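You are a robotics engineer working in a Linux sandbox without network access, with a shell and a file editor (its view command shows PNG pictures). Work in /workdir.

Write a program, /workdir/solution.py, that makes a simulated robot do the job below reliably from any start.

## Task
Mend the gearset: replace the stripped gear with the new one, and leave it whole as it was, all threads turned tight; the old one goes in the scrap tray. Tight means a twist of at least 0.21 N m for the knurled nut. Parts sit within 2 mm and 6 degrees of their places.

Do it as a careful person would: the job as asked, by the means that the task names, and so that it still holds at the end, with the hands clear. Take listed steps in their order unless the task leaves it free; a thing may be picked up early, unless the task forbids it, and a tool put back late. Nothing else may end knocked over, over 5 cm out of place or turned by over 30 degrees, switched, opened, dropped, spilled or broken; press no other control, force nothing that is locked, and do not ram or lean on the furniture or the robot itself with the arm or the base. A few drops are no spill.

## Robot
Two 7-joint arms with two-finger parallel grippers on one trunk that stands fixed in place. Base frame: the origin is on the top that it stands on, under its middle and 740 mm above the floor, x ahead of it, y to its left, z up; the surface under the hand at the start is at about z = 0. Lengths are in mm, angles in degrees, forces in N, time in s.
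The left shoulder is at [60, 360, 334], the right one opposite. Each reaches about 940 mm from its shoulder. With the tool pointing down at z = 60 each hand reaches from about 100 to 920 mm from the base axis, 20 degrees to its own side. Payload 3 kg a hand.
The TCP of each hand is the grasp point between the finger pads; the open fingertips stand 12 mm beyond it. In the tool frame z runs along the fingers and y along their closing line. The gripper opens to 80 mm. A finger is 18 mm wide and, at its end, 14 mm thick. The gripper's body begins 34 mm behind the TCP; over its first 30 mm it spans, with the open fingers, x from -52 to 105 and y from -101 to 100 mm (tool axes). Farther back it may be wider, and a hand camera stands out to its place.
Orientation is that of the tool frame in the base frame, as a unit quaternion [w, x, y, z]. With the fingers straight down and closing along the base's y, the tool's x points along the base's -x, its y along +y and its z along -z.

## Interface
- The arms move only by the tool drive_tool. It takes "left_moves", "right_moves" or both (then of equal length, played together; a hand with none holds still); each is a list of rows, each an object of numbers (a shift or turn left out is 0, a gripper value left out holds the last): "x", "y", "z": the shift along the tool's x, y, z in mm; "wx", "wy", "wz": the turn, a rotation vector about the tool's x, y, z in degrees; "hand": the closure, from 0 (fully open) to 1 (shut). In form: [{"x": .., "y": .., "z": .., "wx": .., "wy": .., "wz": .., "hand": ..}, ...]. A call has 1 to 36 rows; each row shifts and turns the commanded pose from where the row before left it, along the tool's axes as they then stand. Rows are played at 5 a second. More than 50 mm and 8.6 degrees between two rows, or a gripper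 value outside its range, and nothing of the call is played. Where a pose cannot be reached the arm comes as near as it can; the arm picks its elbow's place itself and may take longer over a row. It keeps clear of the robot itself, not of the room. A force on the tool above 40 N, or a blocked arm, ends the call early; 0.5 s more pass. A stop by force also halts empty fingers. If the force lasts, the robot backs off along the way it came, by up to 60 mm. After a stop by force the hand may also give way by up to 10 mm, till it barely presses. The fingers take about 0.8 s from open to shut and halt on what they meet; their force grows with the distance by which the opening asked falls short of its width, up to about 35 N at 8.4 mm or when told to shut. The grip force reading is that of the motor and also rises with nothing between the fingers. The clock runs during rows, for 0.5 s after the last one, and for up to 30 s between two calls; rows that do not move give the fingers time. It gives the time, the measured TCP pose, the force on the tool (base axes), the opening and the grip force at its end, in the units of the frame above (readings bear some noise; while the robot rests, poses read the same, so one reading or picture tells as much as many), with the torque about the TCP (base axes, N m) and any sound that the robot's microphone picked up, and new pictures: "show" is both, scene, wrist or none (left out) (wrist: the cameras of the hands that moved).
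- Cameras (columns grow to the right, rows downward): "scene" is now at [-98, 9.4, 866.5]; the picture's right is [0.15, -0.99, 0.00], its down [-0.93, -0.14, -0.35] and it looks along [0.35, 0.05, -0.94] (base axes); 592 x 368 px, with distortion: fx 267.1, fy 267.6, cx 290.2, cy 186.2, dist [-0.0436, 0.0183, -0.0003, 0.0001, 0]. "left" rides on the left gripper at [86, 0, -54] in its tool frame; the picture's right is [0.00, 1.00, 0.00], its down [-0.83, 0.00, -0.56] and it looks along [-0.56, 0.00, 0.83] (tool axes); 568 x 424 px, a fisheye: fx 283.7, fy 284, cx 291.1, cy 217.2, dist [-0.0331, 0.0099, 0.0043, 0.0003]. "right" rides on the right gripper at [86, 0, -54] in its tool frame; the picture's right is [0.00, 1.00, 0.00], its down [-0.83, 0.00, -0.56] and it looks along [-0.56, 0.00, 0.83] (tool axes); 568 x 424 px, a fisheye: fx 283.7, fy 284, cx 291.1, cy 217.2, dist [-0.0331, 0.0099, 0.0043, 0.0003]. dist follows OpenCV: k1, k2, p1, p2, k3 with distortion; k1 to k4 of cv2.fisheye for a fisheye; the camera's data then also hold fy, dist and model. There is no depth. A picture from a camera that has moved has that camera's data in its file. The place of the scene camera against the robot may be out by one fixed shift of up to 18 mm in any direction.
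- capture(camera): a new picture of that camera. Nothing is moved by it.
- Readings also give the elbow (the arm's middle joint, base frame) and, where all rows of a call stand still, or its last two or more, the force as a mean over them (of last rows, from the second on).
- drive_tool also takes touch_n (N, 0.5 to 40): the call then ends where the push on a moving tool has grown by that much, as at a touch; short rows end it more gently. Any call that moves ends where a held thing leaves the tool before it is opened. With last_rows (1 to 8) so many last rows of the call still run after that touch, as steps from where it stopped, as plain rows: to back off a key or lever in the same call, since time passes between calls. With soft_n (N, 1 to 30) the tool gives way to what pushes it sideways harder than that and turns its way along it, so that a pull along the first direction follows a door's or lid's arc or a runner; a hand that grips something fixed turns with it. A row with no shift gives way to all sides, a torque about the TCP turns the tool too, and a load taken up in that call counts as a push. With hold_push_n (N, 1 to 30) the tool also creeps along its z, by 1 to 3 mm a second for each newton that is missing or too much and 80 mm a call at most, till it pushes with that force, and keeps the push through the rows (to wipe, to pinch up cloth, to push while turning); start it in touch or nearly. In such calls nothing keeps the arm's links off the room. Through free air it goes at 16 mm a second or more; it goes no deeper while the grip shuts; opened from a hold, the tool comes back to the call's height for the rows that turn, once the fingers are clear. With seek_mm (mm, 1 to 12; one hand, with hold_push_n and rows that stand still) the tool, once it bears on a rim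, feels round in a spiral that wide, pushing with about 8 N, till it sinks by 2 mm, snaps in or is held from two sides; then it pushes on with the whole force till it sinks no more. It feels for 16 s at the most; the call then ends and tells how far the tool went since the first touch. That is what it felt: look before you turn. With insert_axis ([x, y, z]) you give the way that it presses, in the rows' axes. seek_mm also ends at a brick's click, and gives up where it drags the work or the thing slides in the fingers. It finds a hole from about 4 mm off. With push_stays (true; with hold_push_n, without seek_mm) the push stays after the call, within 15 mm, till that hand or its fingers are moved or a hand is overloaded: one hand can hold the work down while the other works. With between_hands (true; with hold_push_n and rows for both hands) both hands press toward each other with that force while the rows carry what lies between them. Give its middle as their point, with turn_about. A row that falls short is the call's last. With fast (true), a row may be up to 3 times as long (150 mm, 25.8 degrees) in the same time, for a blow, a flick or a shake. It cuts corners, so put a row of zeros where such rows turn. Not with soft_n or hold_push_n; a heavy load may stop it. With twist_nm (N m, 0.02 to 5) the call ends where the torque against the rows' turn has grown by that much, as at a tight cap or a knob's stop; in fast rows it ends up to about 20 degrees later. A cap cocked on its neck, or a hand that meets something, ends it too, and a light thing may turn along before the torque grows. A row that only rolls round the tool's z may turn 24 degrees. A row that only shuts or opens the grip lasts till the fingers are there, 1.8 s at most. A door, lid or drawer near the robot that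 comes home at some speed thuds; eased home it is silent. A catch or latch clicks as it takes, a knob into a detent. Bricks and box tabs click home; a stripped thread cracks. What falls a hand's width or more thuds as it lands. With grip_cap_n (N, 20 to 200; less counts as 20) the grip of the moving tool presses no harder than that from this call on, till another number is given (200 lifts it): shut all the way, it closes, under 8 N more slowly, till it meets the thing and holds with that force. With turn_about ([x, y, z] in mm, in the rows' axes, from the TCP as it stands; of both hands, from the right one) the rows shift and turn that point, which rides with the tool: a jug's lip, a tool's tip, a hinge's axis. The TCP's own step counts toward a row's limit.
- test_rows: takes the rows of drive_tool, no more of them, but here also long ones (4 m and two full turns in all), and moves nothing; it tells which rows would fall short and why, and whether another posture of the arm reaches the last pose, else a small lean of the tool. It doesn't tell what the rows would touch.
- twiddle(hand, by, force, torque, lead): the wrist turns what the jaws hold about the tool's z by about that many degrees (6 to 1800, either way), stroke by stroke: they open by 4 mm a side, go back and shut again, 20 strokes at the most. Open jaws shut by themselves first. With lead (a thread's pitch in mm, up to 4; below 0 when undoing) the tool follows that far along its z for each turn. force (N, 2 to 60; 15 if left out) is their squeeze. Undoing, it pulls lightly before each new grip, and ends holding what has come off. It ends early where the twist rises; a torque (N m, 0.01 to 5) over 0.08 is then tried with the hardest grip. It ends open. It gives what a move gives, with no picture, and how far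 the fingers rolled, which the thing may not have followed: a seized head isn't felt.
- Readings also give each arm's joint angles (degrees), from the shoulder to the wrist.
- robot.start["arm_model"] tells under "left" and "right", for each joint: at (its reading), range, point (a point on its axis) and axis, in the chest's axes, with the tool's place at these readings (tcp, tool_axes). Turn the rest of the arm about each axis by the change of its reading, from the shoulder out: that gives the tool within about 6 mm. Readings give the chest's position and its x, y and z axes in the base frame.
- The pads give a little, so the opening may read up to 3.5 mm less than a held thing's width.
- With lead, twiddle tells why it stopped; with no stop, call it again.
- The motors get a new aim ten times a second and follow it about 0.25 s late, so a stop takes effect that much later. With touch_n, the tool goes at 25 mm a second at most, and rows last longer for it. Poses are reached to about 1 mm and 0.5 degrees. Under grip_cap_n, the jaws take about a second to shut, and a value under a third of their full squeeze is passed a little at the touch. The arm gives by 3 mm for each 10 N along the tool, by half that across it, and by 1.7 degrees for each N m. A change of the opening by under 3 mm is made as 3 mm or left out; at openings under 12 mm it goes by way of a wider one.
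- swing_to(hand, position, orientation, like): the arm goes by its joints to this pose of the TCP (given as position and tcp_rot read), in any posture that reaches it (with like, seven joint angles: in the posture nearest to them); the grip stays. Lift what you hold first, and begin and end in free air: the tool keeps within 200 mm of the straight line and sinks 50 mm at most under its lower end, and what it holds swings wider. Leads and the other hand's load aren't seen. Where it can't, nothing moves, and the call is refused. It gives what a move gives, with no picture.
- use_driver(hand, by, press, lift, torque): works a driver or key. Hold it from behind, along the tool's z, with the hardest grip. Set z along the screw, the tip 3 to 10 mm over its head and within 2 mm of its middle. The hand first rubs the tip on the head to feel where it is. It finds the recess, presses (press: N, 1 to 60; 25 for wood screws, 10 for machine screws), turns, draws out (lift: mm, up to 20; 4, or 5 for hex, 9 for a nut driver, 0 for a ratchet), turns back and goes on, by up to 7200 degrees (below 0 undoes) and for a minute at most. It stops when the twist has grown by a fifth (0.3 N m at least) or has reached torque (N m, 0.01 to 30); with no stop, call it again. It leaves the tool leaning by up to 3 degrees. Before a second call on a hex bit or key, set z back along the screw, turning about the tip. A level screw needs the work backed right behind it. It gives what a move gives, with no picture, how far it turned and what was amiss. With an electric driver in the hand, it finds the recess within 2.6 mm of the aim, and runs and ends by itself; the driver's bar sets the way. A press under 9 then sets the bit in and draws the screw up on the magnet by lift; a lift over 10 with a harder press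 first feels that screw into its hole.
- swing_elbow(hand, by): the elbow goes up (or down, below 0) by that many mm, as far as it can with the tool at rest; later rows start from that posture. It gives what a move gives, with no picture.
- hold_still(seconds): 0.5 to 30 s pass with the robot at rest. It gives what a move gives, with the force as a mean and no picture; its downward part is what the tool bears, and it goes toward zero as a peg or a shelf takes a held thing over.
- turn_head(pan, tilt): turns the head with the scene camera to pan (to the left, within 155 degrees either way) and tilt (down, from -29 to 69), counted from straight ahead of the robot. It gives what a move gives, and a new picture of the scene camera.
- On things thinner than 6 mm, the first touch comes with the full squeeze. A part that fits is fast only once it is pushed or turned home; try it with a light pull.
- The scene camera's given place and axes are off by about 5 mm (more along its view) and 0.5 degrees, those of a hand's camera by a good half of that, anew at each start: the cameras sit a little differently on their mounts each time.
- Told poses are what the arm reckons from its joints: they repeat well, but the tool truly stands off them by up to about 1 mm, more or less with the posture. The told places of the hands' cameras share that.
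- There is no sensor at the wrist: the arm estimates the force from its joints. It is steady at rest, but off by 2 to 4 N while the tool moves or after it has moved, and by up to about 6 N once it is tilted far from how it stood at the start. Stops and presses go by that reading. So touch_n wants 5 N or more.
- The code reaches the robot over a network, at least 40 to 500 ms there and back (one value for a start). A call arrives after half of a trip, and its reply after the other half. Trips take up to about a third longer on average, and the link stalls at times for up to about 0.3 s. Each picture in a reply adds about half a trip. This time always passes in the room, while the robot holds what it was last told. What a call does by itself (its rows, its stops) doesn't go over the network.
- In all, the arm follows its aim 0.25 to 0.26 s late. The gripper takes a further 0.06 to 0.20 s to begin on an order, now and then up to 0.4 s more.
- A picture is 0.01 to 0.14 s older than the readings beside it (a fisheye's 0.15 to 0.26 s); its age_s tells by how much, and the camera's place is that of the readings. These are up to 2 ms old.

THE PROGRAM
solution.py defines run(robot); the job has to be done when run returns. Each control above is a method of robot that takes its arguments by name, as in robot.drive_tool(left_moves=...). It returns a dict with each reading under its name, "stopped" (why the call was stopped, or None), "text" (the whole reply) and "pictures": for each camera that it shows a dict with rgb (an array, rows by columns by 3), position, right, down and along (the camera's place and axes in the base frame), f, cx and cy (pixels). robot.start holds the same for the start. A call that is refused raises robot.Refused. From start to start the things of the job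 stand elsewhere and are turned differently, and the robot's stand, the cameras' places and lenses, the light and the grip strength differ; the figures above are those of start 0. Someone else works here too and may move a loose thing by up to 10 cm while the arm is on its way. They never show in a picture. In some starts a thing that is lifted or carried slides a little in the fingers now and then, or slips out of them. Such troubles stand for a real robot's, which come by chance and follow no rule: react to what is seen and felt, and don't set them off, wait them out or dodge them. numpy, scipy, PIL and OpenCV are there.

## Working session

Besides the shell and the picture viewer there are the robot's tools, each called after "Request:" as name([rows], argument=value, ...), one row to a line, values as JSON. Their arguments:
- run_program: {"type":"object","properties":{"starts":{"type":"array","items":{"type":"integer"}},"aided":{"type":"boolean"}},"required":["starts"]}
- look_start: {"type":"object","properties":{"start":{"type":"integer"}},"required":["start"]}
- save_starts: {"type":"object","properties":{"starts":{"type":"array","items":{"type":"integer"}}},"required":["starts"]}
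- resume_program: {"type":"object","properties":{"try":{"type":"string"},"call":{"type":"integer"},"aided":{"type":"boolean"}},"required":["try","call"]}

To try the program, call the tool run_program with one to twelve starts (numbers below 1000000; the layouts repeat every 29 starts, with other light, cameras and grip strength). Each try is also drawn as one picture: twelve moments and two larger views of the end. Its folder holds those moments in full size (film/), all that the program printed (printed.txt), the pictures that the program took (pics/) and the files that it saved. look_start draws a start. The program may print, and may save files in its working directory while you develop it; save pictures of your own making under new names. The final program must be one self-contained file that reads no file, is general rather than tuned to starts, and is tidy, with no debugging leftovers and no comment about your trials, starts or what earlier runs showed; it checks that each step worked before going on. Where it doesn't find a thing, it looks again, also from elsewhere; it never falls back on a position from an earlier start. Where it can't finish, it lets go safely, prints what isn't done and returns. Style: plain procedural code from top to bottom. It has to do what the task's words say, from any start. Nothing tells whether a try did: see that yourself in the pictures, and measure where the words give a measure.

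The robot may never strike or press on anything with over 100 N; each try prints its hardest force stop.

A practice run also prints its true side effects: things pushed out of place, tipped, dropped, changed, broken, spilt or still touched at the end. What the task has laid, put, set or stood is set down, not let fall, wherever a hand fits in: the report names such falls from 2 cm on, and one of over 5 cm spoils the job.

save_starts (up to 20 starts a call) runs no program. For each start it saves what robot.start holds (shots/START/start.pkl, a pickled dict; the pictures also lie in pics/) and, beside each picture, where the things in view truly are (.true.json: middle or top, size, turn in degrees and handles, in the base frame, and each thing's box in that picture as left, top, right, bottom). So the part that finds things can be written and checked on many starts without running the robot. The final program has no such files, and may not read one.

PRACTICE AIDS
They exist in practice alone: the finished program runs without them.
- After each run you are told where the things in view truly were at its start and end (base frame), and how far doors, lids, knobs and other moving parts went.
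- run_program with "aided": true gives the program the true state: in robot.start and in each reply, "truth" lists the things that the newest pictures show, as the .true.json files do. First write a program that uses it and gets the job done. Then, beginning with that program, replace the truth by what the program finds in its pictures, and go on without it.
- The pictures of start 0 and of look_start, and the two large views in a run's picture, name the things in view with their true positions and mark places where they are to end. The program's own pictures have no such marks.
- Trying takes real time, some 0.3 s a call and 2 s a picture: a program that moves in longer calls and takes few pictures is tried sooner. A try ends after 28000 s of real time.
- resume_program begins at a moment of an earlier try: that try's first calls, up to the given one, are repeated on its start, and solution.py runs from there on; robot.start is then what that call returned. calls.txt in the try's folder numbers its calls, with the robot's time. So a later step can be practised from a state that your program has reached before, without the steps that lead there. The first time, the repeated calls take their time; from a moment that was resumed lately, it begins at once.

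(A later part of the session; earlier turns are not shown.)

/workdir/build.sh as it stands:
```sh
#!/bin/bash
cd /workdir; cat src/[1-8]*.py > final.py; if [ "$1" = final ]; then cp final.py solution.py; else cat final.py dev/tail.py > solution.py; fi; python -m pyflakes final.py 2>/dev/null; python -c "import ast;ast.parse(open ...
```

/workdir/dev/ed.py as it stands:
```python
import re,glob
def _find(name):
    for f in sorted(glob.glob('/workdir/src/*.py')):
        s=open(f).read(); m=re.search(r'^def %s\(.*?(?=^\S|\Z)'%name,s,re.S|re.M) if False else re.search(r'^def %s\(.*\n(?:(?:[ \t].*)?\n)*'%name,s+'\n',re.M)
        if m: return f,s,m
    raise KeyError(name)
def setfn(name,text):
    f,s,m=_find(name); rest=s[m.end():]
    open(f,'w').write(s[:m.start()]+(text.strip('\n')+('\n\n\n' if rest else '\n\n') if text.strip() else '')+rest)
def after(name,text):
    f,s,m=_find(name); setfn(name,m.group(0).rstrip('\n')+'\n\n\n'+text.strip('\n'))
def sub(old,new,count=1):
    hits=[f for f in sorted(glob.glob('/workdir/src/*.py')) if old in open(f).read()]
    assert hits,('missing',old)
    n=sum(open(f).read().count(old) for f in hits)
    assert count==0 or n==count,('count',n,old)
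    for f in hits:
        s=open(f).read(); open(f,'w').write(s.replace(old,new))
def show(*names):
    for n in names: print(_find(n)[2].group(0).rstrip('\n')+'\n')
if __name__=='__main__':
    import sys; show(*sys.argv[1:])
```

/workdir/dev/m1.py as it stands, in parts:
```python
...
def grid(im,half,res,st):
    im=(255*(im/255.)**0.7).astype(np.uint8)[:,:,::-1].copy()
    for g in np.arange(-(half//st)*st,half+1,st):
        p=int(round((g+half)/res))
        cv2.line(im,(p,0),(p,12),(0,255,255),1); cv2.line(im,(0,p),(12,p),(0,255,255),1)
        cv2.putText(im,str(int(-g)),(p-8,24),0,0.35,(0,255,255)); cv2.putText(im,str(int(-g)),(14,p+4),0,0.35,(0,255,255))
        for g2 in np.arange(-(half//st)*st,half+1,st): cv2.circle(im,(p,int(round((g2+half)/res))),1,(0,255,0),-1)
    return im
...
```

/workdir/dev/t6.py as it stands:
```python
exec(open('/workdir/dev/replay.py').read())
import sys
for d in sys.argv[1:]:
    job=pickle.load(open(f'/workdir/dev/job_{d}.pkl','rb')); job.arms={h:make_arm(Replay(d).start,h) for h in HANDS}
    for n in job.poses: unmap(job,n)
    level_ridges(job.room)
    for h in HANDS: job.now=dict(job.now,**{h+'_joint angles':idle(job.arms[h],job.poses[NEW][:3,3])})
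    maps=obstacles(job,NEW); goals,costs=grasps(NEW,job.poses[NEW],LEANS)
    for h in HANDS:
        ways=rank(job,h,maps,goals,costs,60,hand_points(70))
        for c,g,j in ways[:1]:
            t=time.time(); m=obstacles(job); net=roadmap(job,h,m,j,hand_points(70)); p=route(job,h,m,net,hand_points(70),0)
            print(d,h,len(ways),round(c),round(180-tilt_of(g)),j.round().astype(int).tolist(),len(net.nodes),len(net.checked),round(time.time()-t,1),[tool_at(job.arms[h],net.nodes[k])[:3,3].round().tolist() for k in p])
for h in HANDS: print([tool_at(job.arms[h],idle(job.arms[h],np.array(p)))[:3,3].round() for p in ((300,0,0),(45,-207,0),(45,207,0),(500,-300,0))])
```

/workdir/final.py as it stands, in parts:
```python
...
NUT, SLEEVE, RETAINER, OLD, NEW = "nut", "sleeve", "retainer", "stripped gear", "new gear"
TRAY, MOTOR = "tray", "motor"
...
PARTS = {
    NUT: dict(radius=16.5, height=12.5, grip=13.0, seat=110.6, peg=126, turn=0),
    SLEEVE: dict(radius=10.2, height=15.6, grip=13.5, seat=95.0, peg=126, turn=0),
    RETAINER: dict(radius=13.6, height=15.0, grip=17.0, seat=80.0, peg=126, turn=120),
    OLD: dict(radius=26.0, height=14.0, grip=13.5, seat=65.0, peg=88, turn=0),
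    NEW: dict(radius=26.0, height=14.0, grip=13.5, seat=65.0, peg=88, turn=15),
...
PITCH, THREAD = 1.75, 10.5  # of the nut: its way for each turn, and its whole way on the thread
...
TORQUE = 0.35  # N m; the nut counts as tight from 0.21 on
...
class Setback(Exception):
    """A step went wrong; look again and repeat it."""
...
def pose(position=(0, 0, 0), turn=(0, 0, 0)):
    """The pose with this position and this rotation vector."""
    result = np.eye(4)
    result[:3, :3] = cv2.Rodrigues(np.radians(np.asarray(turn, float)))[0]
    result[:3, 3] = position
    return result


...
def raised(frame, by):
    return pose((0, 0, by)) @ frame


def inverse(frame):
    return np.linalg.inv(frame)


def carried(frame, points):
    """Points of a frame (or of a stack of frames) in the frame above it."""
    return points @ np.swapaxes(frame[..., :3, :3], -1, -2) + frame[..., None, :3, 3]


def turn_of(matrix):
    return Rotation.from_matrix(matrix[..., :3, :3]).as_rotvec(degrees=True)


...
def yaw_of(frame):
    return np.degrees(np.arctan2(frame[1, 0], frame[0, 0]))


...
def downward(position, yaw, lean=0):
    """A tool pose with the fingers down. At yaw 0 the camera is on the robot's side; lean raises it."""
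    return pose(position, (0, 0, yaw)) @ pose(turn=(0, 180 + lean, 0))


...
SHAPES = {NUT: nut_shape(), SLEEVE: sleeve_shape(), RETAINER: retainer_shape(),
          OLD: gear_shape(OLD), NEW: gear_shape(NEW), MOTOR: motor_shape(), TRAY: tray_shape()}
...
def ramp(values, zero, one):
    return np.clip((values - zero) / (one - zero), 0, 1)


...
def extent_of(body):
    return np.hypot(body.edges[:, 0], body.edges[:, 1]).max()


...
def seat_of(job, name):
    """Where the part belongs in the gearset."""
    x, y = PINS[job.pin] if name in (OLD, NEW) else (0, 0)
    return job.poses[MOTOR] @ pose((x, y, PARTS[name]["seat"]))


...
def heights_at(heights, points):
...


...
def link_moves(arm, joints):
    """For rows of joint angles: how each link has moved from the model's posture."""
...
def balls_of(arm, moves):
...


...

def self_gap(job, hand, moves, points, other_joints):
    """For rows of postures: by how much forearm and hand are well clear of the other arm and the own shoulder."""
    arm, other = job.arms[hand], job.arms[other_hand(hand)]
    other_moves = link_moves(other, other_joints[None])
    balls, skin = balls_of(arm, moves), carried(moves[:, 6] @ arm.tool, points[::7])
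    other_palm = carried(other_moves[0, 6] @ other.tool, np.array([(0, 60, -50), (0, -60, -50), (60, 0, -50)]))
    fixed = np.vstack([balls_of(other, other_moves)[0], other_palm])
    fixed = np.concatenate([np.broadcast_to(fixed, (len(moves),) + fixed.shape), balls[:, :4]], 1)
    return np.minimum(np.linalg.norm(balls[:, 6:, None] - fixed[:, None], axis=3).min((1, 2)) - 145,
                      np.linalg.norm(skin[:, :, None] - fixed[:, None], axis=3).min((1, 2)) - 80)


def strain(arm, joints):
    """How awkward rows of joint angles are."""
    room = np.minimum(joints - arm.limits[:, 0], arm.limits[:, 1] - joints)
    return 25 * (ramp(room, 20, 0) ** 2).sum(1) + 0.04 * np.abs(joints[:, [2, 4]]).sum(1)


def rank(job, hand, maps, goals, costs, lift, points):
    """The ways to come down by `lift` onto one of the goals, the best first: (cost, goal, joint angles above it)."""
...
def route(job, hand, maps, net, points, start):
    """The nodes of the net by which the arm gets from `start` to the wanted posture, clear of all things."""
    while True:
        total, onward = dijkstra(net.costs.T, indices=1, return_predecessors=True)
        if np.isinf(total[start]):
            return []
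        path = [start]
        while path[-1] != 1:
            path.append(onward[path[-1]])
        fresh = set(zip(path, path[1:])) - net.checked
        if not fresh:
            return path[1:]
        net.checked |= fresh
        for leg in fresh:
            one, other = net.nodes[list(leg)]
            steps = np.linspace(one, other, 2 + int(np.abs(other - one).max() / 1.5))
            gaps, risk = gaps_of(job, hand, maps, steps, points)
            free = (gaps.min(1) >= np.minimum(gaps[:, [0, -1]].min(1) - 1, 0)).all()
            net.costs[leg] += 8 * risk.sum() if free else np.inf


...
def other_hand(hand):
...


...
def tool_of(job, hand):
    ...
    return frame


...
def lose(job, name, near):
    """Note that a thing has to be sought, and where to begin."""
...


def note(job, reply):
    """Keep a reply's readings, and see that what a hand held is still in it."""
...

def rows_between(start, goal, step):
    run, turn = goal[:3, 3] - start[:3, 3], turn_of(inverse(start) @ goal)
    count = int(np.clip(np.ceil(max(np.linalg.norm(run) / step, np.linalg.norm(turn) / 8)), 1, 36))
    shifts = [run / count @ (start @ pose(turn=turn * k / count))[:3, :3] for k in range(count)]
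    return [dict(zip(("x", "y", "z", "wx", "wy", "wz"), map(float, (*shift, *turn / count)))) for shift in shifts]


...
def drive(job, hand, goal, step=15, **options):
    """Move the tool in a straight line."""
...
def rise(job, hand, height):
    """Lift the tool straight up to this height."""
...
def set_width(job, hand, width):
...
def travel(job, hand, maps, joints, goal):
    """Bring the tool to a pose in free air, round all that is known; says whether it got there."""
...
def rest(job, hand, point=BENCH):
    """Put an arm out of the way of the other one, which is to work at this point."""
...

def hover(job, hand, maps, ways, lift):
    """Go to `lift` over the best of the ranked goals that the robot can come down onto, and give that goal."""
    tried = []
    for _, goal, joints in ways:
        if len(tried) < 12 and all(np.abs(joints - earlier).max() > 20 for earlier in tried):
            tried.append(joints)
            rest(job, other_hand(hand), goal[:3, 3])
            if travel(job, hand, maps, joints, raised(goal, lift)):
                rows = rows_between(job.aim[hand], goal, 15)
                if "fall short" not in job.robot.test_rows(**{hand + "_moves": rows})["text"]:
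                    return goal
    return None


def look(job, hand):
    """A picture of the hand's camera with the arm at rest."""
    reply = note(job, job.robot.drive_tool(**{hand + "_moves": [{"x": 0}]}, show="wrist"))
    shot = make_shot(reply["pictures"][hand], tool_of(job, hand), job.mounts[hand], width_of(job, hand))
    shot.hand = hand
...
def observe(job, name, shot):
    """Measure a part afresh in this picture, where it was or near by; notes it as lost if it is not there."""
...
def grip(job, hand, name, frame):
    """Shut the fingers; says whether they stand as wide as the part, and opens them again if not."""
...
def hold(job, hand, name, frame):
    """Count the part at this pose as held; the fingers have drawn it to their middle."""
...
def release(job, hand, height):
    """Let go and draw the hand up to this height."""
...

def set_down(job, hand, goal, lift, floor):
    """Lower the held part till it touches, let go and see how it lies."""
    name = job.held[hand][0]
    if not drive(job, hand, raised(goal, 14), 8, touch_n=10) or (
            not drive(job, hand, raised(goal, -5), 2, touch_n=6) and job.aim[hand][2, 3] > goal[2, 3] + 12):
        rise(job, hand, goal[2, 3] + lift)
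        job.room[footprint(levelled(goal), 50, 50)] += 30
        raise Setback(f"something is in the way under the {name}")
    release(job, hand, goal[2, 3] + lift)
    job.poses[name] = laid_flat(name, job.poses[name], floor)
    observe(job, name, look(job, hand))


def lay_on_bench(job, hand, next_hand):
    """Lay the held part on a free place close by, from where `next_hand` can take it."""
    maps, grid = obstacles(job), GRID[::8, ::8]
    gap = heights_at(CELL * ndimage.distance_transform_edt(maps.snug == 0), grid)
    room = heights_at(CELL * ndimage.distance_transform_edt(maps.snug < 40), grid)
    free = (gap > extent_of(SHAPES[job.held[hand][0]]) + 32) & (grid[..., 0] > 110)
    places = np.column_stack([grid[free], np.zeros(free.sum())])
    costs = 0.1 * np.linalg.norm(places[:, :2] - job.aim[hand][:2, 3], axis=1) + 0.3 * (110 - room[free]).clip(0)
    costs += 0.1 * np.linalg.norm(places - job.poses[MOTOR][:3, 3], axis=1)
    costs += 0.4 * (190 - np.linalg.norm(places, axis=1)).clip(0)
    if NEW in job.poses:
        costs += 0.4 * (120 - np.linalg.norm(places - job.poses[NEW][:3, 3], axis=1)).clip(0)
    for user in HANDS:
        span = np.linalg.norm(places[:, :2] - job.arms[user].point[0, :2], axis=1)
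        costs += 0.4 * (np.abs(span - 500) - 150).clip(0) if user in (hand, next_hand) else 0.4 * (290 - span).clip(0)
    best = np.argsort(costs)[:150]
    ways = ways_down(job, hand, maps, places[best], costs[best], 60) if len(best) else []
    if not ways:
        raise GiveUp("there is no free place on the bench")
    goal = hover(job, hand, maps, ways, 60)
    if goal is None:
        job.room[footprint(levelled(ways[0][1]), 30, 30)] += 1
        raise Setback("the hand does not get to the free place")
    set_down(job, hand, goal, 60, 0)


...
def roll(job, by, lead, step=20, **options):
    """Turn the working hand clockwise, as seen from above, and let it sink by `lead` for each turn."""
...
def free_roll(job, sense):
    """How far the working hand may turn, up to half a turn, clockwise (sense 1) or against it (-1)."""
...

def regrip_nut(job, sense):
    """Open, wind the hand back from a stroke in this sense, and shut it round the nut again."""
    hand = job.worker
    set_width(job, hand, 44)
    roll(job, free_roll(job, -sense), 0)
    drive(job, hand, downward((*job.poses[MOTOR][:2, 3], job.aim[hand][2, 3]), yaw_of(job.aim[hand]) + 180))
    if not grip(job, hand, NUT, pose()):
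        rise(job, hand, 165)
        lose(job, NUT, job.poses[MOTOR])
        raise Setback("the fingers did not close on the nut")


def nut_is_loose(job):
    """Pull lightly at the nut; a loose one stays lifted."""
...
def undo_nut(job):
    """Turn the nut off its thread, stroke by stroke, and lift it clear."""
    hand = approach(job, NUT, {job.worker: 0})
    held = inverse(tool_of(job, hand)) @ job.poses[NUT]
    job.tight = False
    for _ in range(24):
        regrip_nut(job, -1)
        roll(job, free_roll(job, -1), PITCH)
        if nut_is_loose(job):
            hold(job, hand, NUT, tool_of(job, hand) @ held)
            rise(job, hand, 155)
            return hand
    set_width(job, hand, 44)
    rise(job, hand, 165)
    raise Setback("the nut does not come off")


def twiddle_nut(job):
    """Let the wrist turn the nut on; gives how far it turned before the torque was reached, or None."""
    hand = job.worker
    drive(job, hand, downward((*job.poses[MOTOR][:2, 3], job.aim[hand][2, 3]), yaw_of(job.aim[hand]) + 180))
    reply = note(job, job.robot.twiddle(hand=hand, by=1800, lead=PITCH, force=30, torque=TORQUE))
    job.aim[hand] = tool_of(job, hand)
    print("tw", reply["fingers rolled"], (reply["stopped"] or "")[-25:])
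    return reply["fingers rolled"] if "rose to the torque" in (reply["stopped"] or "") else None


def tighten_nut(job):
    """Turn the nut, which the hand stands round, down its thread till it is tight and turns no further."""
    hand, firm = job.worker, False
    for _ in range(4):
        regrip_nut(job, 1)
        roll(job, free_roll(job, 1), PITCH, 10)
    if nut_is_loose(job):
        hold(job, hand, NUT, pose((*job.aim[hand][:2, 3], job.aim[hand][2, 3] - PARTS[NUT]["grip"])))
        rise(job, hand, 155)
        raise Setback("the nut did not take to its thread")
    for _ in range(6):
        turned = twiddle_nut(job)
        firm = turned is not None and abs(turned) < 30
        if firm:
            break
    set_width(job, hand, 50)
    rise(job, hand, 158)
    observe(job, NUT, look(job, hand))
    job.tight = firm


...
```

```bash
cd /workdir && for r in 017_start1 017_start6 017_start10; do grep -n -B3 -A3 "twidd" runs/$r/log.txt | cut -c1-250; echo; done
```

```text
358-302 drive l t=556 p=[194.9, -39.9, 134.5] w=32.0 F=[3.0, -4.0, -12.0] j=[44, 1, 26, 152, -1, 26, -82]  
359-303 drive l t=558 p=[194.9, -39.9, 134.5] w=31.6 F=[1.0, -1.0, -0.0] j=[44, 1, 26, 152, -1, 26, -82]  
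360-304 drive l t=559 p=[194.9, -39.9, 134.5] w=31.6 F=[1.0, -1.0, -0.0] j=[44, 1, 26, 152, -1, 26, -82]  
361:305 twidd l t=625 p=[195.5, -40.0, 129.0] w=48.8 F=[1.0, -0.0, 0.0] j=[30, 2, 39, 152, -2, 25, -182] {'by': 1800, 'lead': 1.75, 'force': 30, 'torque': 0.35} 
362-## tw 1000.0 
363-306 drive l t=626 p=[195.4, -40.1, 129.0] w=48.8 F=[1.0, -1.0, 0.0] j=[31, 2, 39, 152, -4, 25, -180]  
364:307 twidd l t=674 p=[195.2, -39.3, 127.7] w=48.8 F=[1.0, -1.0, -1.0] j=[35, 2, 34, 152, -4, 26, -34] {'by': 1800, 'lead': 1.75, 'force': 30, 'torque': 0.35} the twist at the wrist rose to the torque asked for
365-## tw 450.0 e to the torque asked for
366-308 drive l t=675 p=[195.4, -40.0, 127.6] w=48.8 F=[1.0, -1.0, -1.0] j=[35, 2, 35, 152, -4, 25, -34]  
367:309 twidd l t=687 p=[195.2, -39.5, 127.4] w=48.8 F=[1.0, -1.0, 0.0] j=[35, 2, 35, 152, -4, 25, -36] {'by': 1800, 'lead': 1.75, 'force': 30, 'torque': 0.35} the twist at the wrist rose to the torque asked for
368-## tw 1.0 e to the torque asked for
369-310 drive l t=688 p=[195.2, -39.5, 127.4] w=48.8 F=[1.0, -1.0, 0.0] j=[35, 2, 35, 152, -4, 25, -36]  
370-311 drive l t=690 p=[194.5, -39.7, 158.1] w=48.8 F=[3.0, -0.0, -1.0] j=[36, -3, 35, 152, 3, 30, -42]  

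364-308 drive l t=548 p=[245.0, -40.0, 133.4] w=31.5 F=[3.0, -8.0, -8.0] j=[38, 4, 26, 148, -4, 27, -81]  
365-309 drive l t=550 p=[245.0, -40.0, 133.3] w=31.5 F=[2.0, -6.0, 0.0] j=[38, 4, 26, 148, -4, 27, -81]  
366-310 drive l t=551 p=[245.0, -40.0, 133.3] w=31.5 F=[2.0, -5.0, 0.0] j=[38, 4, 26, 148, -4, 27, -81]  
367:311 twidd l t=616 p=[245.1, -39.8, 129.6] w=48.6 F=[1.0, 0.0, -0.0] j=[18, 6, 45, 148, -9, 26, -188] {'by': 1800, 'lead': 1.75, 'force': 30, 'torque': 0.35} 
368-## tw 1010.0 
369-312 drive l t=617 p=[244.8, -40.0, 129.6] w=48.6 F=[1.0, 0.0, 1.0] j=[18, 6, 45, 148, -10, 27, -187]  
370:313 twidd l t=667 p=[245.3, -39.9, 128.9] w=49.0 F=[1.0, -0.0, -1.0] j=[15, 7, 48, 148, -12, 27, -73] {'by': 1800, 'lead': 1.75, 'force': 30, 'torque': 0.35} the twist at the wrist rose to the torque asked for
371-## tw 482.0 e to the torque asked for
372-314 drive l t=667 p=[245.3, -39.9, 128.9] w=49.0 F=[1.0, -0.0, -1.0] j=[15, 7, 48, 148, -12, 27, -73]  
373:315 twidd l t=684 p=[245.3, -39.9, 128.9] w=49.7 F=[1.0, 1.0, 0.0] j=[15, 6, 47, 148, -11, 27, -72] {'by': 1800, 'lead': 1.75, 'force': 30, 'torque': 0.35} the twist at the wrist rose to the torque asked for
374-## tw 58.0 e to the torque asked for
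375-316 drive l t=685 p=[245.3, -39.9, 128.9] w=49.7 F=[1.0, 1.0, -0.0] j=[15, 6, 47, 148, -11, 27, -72]  
376:317 twidd l t=692 p=[244.8, -39.8, 129.2] w=32.2 F=[2.0, 0.0, 0.0] j=[3, 9, 59, 148, -17, 27, -150] {'by': 1800, 'lead': 1.75, 'force': 30, 'torque': 0.35} the force on the tool passed its limit at 40 N (the readings are from after the stop); the
377-## tw 63.0 e is now the measured one
378-318 drive l t=693 p=[244.8, -39.8, 129.2] w=31.8 F=[2.0, 1.0, 0.0] j=[3, 9, 59, 148, -17, 27, -150]  
379:319 twidd l t=753 p=[244.6, -40.5, 131.3] w=49.7 F=[1.0, 0.0, -1.0] j=[10, 7, 52, 148, -11, 27, -46] {'by': 1800, 'lead': 1.75, 'force': 30, 'torque': 0.35} the twist at the wrist rose to the torque asked for
380-## tw 296.0 e to the torque asked for
381-320 drive l t=754 p=[244.7, -39.8, 131.2] w=49.7 F=[1.0, 1.0, -2.0] j=[10, 7, 52, 148, -11, 27, -46]  
382:321 twidd l t=769 p=[245.1, -40.0, 131.3] w=48.6 F=[2.0, 2.0, -0.0] j=[6, 7, 56, 148, -14, 28, -75] {'by': 1800, 'lead': 1.75, 'force': 30, 'torque': 0.35} the twist at the wrist rose to the torque asked for
383-## tw 22.0 e to the torque asked for
384-322 drive l t=770 p=[245.1, -40.0, 131.3] w=48.6 F=[1.0, 2.0, -0.0] j=[6, 7, 56, 148, -14, 28, -75]  
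385-323 drive l t=771 p=[244.9, -40.1, 158.3] w=48.6 F=[2.0, 1.0, -1.0] j=[4, 0, 61, 148, 0, 31, -85]  

367-311 drive l t=541 p=[244.6, -40.3, 133.7] w=31.7 F=[4.0, -8.0, -11.0] j=[37, 4, 26, 148, -4, 27, -81]  
368-312 drive l t=542 p=[244.6, -40.3, 133.7] w=31.7 F=[2.0, -4.0, 0.0] j=[37, 4, 26, 148, -4, 27, -81]  
369-313 drive l t=543 p=[244.6, -40.3, 133.7] w=31.7 F=[2.0, -4.0, 0.0] j=[37, 4, 26, 148, -4, 27, -81]  
370:314 twidd l t=608 p=[244.5, -40.0, 130.2] w=48.6 F=[0.0, -0.0, 1.0] j=[18, 6, 45, 149, -9, 26, -188] {'by': 1800, 'lead': 1.75, 'force': 30, 'torque': 0.35} 
371-## tw 1010.0 
372-315 drive l t=609 p=[244.6, -40.2, 130.2] w=48.6 F=[-1.0, -0.0, 1.0] j=[18, 6, 45, 148, -10, 27, -187]  
373:316 twidd l t=658 p=[244.3, -41.0, 130.0] w=48.6 F=[-0.0, 0.0, 0.0] j=[18, 6, 44, 148, -9, 27, -40] {'by': 1800, 'lead': 1.75, 'force': 30, 'torque': 0.35} the twist at the wrist rose to the torque asked for
374-## tw 428.0 e to the torque asked for
375-317 drive l t=658 p=[245.0, -39.3, 130.0] w=48.6 F=[-1.0, 0.0, 0.0] j=[18, 6, 44, 148, -9, 26, -41]  
376:318 twidd l t=672 p=[244.9, -39.4, 129.8] w=49.0 F=[-0.0, 1.0, 0.0] j=[18, 6, 45, 148, -9, 26, -43] {'by': 1800, 'lead': 1.75, 'force': 30, 'torque': 0.35} the twist at the wrist rose to the torque asked for
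377-## tw 1.0 e to the torque asked for
378-319 drive l t=673 p=[244.9, -39.4, 129.8] w=49.0 F=[-0.0, 1.0, 0.0] j=[18, 6, 45, 148, -9, 26, -43]  
379-320 drive l t=674 p=[244.1, -39.4, 158.5] w=49.0 F=[0.0, -0.0, -0.0] j=[17, 0, 47, 148, 0, 31, -51]  
```

```bash
cd /workdir && cp -r src dev/src_v17 && cat > /tmp/e1.py <<'EOF'
exec(open('dev/ed.py').read().split("if __name__")[0])
# A
sub('''    free = (gap > extent_of(SHAPES[job.held[hand][0]]) + 32) & (grid[..., 0] > 110)''',
    '''    free = (gap > extent_of(SHAPES[job.held[hand][0]]) + 24) & (grid[..., 0] > 110)''')
sub('''        span = np.linalg.norm(places[:, :2] - job.arms[user].point[0, :2], axis=1)
        costs += 0.4 * (np.abs(span - 500) - 150).clip(0) if user in (hand, next_hand) else 0.4 * (290 - span).clip(0)
''','''        base = job.arms[user].point[0, :2]
        span = np.linalg.norm(places[:, :2] - base, axis=1)
        if user in (hand, next_hand):
            costs += 0.4 * (np.abs(span - 540) - 210).clip(0) + 80 * behind_something(job, base, places[:, :2])
        else:
            costs += 0.4 * (290 - span).clip(0)
''')
after('set_down','''
def behind_something(job, base, places):
    """For each place: whether an arm from this base would have to reach over something tall."""
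    lines = base + np.linspace(0, 1, 60)[:, None, None] * (places - base)
    return ((heights_at(job.room, lines) > 140) & (np.linalg.norm(lines - base, axis=2) > 180)).any(0)
''')
# B
setfn('self_gap','''
def self_gap(job, hand, moves, points, other_joints):
    """For rows of postures: by how much forearm and hand are well clear of the rest of the robot."""
    arm, other = job.arms[hand], job.arms[other_hand(hand)]
    other_moves = link_moves(other, other_joints[None])
    balls, skin = balls_of(arm, moves), carried(moves[:, 6] @ arm.tool, points[::7])
    other_palm = carried(other_moves[0, 6] @ other.tool, np.array([(0, 60, -50), (0, -60, -50), (60, 0, -50)]))
    fixed = np.vstack([balls_of(other, other_moves)[0], other_palm])
    fixed = np.concatenate([np.broadcast_to(fixed, (len(moves),) + fixed.shape), balls[:, :4]], 1)
    columns = np.linalg.norm(skin[:, :, None, :2] - [arm.point[0, :2], other.point[0, :2]], axis=3).min(2)
    columns -= np.select([skin[..., 2] < 150, skin[..., 2] < arm.point[0, 2]], [107, 88], -100)
    return np.min([np.linalg.norm(balls[:, 6:, None] - fixed[:, None], axis=3).min((1, 2)) - 145,
                   np.linalg.norm(skin[:, :, None] - fixed[:, None], axis=3).min((1, 2)) - 80, columns.min(1)], 0)
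''')
setfn('rows_between','''
def row_of(shift, turn):
    return dict(zip(("x", "y", "z", "wx", "wy", "wz"), map(float, (*shift, *turn))))


def rows_between(start, goal, step):
    run, turn = goal[:3, 3] - start[:3, 3], turn_of(inverse(start) @ goal)
    count = int(np.clip(np.ceil(max(np.linalg.norm(run) / step, np.linalg.norm(turn) / 8)), 1, 36))
    return [row_of(run / count @ (start @ pose(turn=turn * k / count))[:3, :3], turn / count) for k in range(count)]


def verdict(job, hand, goal):
    """What the robot has to say about a straight move to the goal."""
    step = inverse(job.aim[hand]) @ goal
    return job.robot.test_rows(**{hand + "_moves": [row_of(step[:3, 3], turn_of(step))]})["text"]
''')
setfn('hover','''
def hover(job, hand, maps, ways, lift):
    """Go to `lift` over the best of the ranked goals that the robot can come down onto, and give that goal."""
    seen, failures = [], 0
    for _, goal, joints in ways:
        if len(seen) == 80 or failures == 12:
            break
        if any((np.abs(joints - earlier) < (8, 8, 8, 8, 8, 8, 40)).all() for earlier in seen):
            continue
        seen.append(joints)
        rest(job, other_hand(hand), goal[:3, 3])
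        if failures and "no clear posture reaches" in verdict(job, hand, goal):
            continue
        if travel(job, hand, maps, joints, raised(goal, lift)) and "fall short" not in verdict(job, hand, goal):
            return goal
        failures += 1
    return None
''')
# C
setfn('strain','''
def strain(arm, joints):
    """How awkward rows of joint angles are."""
    room = np.minimum(joints - arm.limits[:, 0], arm.limits[:, 1] - joints)
    return (25 * (ramp(room, 20, 0) ** 2).sum(1) + 0.04 * np.abs(joints[:, [2, 4]]).sum(1)
            + (np.abs(joints[:, 4]) - 70).clip(0))
''')
sub('''            free = (gaps.min(1) >= np.minimum(gaps[:, [0, -1]].min(1) - 1, 0)).all()
            net.costs[leg] += 8 * risk.sum() if free else np.inf
''','''            free = (gaps.min(1) >= np.minimum(gaps[:, [0, -1]].min(1) - 1, 0)).all()
            net.costs[leg] += 8 * risk.sum() if free and is_direct(job.arms[hand], steps) else np.inf
''')
after('roadmap','''
def is_direct(arm, joints):
    """Whether the tool, along these rows of joint angles, keeps as near to the straight line as a swing must."""
    way = (link_moves(arm, joints)[:, 6] @ arm.tool)[:, :3, 3]
    astray = np.linalg.norm(way[:, None] - np.linspace(way[0], way[-1], 20), axis=2).min(1)
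    return astray.max() < 190 and way[:, 2].min() > way[[0, -1], 2].min() - 45
''')
# D
setfn('regrip_nut','''
def centre_on_nut(job, height):
    hand = job.worker
    drive(job, hand, downward((*job.poses[MOTOR][:2, 3], height), yaw_of(job.aim[hand]) + 180), 5)


def regrip_nut(job, sense, height):
    """Open, wind the hand back from a stroke in this sense, and shut it round the nut again at this height."""
    hand = job.worker
    set_width(job, hand, 44)
    roll(job, free_roll(job, -sense), 0)
    centre_on_nut(job, height)
    if not grip(job, hand, NUT, pose()):
        rise(job, hand, 165)
        lose(job, NUT, job.poses[MOTOR])
        raise Setback("the fingers did not close on the nut")
''')
sub("regrip_nut(job, -1)","regrip_nut(job, -1, job.aim[hand][2, 3])")
setfn('twiddle_nut','''
def twiddle_nut(job):
    """Let the wrist turn the nut on; says whether it came up against the torque and stands a second try."""
    hand, height = job.worker, seat_of(job, NUT)[2, 3] + PARTS[NUT]["grip"] + 1
    set_width(job, hand, 44)
    centre_on_nut(job, height)
    reply = note(job, job.robot.twiddle(hand=hand, by=1800, lead=PITCH, force=30, torque=TORQUE))
    job.aim[hand] = tool_of(job, hand)
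    if "rose to the torque" not in (reply["stopped"] or ""):
        return False
    regrip_nut(job, 1, height)
    roll(job, 24, 0, 2, twist_nm=0.85 * TORQUE)
    return "twist" in (job.now["stopped"] or "")
''')
setfn('tighten_nut','''
def tighten_nut(job):
    """Start the nut, which the hand stands round, on its thread and turn it down till it is tight."""
    hand = job.worker
    for _ in range(4):
        regrip_nut(job, 1, job.aim[hand][2, 3])
        roll(job, free_roll(job, 1), PITCH, 10)
    if nut_is_loose(job):
        hold(job, hand, NUT, pose((*job.aim[hand][:2, 3], job.aim[hand][2, 3] - PARTS[NUT]["grip"])))
        rise(job, hand, 155)
        raise Setback("the nut did not take to its thread")
    tight = any(twiddle_nut(job) for _ in range(6))
    set_width(job, hand, 50)
    rise(job, hand, 158)
    observe(job, NUT, look(job, hand))
    job.tight = tight
''')
# E
sub('''        release(job, hand, goal[2, 3] + lift)
        observe(job, name, look(job, hand))
    return True''','''        release(job, hand, goal[2, 3] + lift)
        job.poses[name] = seat_of(job, name)
        observe(job, name, look(job, hand))
    return True''')
EOF
python /tmp/e1.py && ./build.sh && python dev/t6.py 016_start13 016_start12 016_start10 016_start6 016_start9 016_start1
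```

```text
1803 final.py
016_start13 left 10 91 40 [83, 28, 3, 122, 21, 67, 18] 25 17 0.3 [[36.0, -88.0, 186.0], [36.0, -88.0, 76.0]]
016_start13 right 10 180 30 [90, -3, 2, 171, 93, 27, 24] 17 31 0.3 []
016_start12 left 16 39 0 [58, 33, 33, 121, -32, 34, 1] 23 38 0.4 [[170.0, -78.0, 124.0], [40.0, -208.0, 74.0]]
016_start10 left 38 48 0 [59, 38, 0, 103, 0, 39, 97] 20 23 0.5 [[396.0, -200.0, 276.0], [396.0, -200.0, 76.0]]
016_start10 right 69 49 0 [25, 6, 0, 161, 0, 13, -12] 21 25 0.3 [[526.0, -330.0, 276.0], [396.0, -200.0, 76.0]]
016_start6 left 130 5 0 [78, 35, 0, 109, 0, 36, -35] 28 9 0.2 [[192.0, -256.0, 184.0], [192.0, -256.0, 74.0]]
016_start6 right 15 126 40 [38, -1, 0, 170, 0, 51, 0] 32 23 0.3 [[471.0, -298.0, 476.0], [192.0, -256.0, 76.0]]
016_start9 left 349 4 0 [67, 37, 0, 106, 0, 37, 0] 32 11 0.2 [[308.0, -232.0, 274.0], [308.0, -232.0, 74.0]]
016_start9 right 235 84 30 [26, 5, 0, 157, 3, 47, 2] 25 1 0.2 [[308.0, -232.0, 76.0]]
016_start1 left 110 4 0 [82, 29, 0, 121, 0, 30, -16] 29 5 0.2 [[144.0, -212.0, 124.0], [144.0, -212.0, 74.0]]
016_start1 right 15 124 40 [110, -1, -53, 169, 3, 51, 3] 28 1 0.2 [[144.0, -212.0, 76.0]]
[array([481., 380., 441.]), array([495., 368., 355.]), array([495., 366., 345.]), array([481., 380., 441.])]
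[array([ 481., -380.,  441.]), array([ 495., -366.,  345.]), array([ 495., -368.,  355.]), array([ 460., -365.,  506.])]
```

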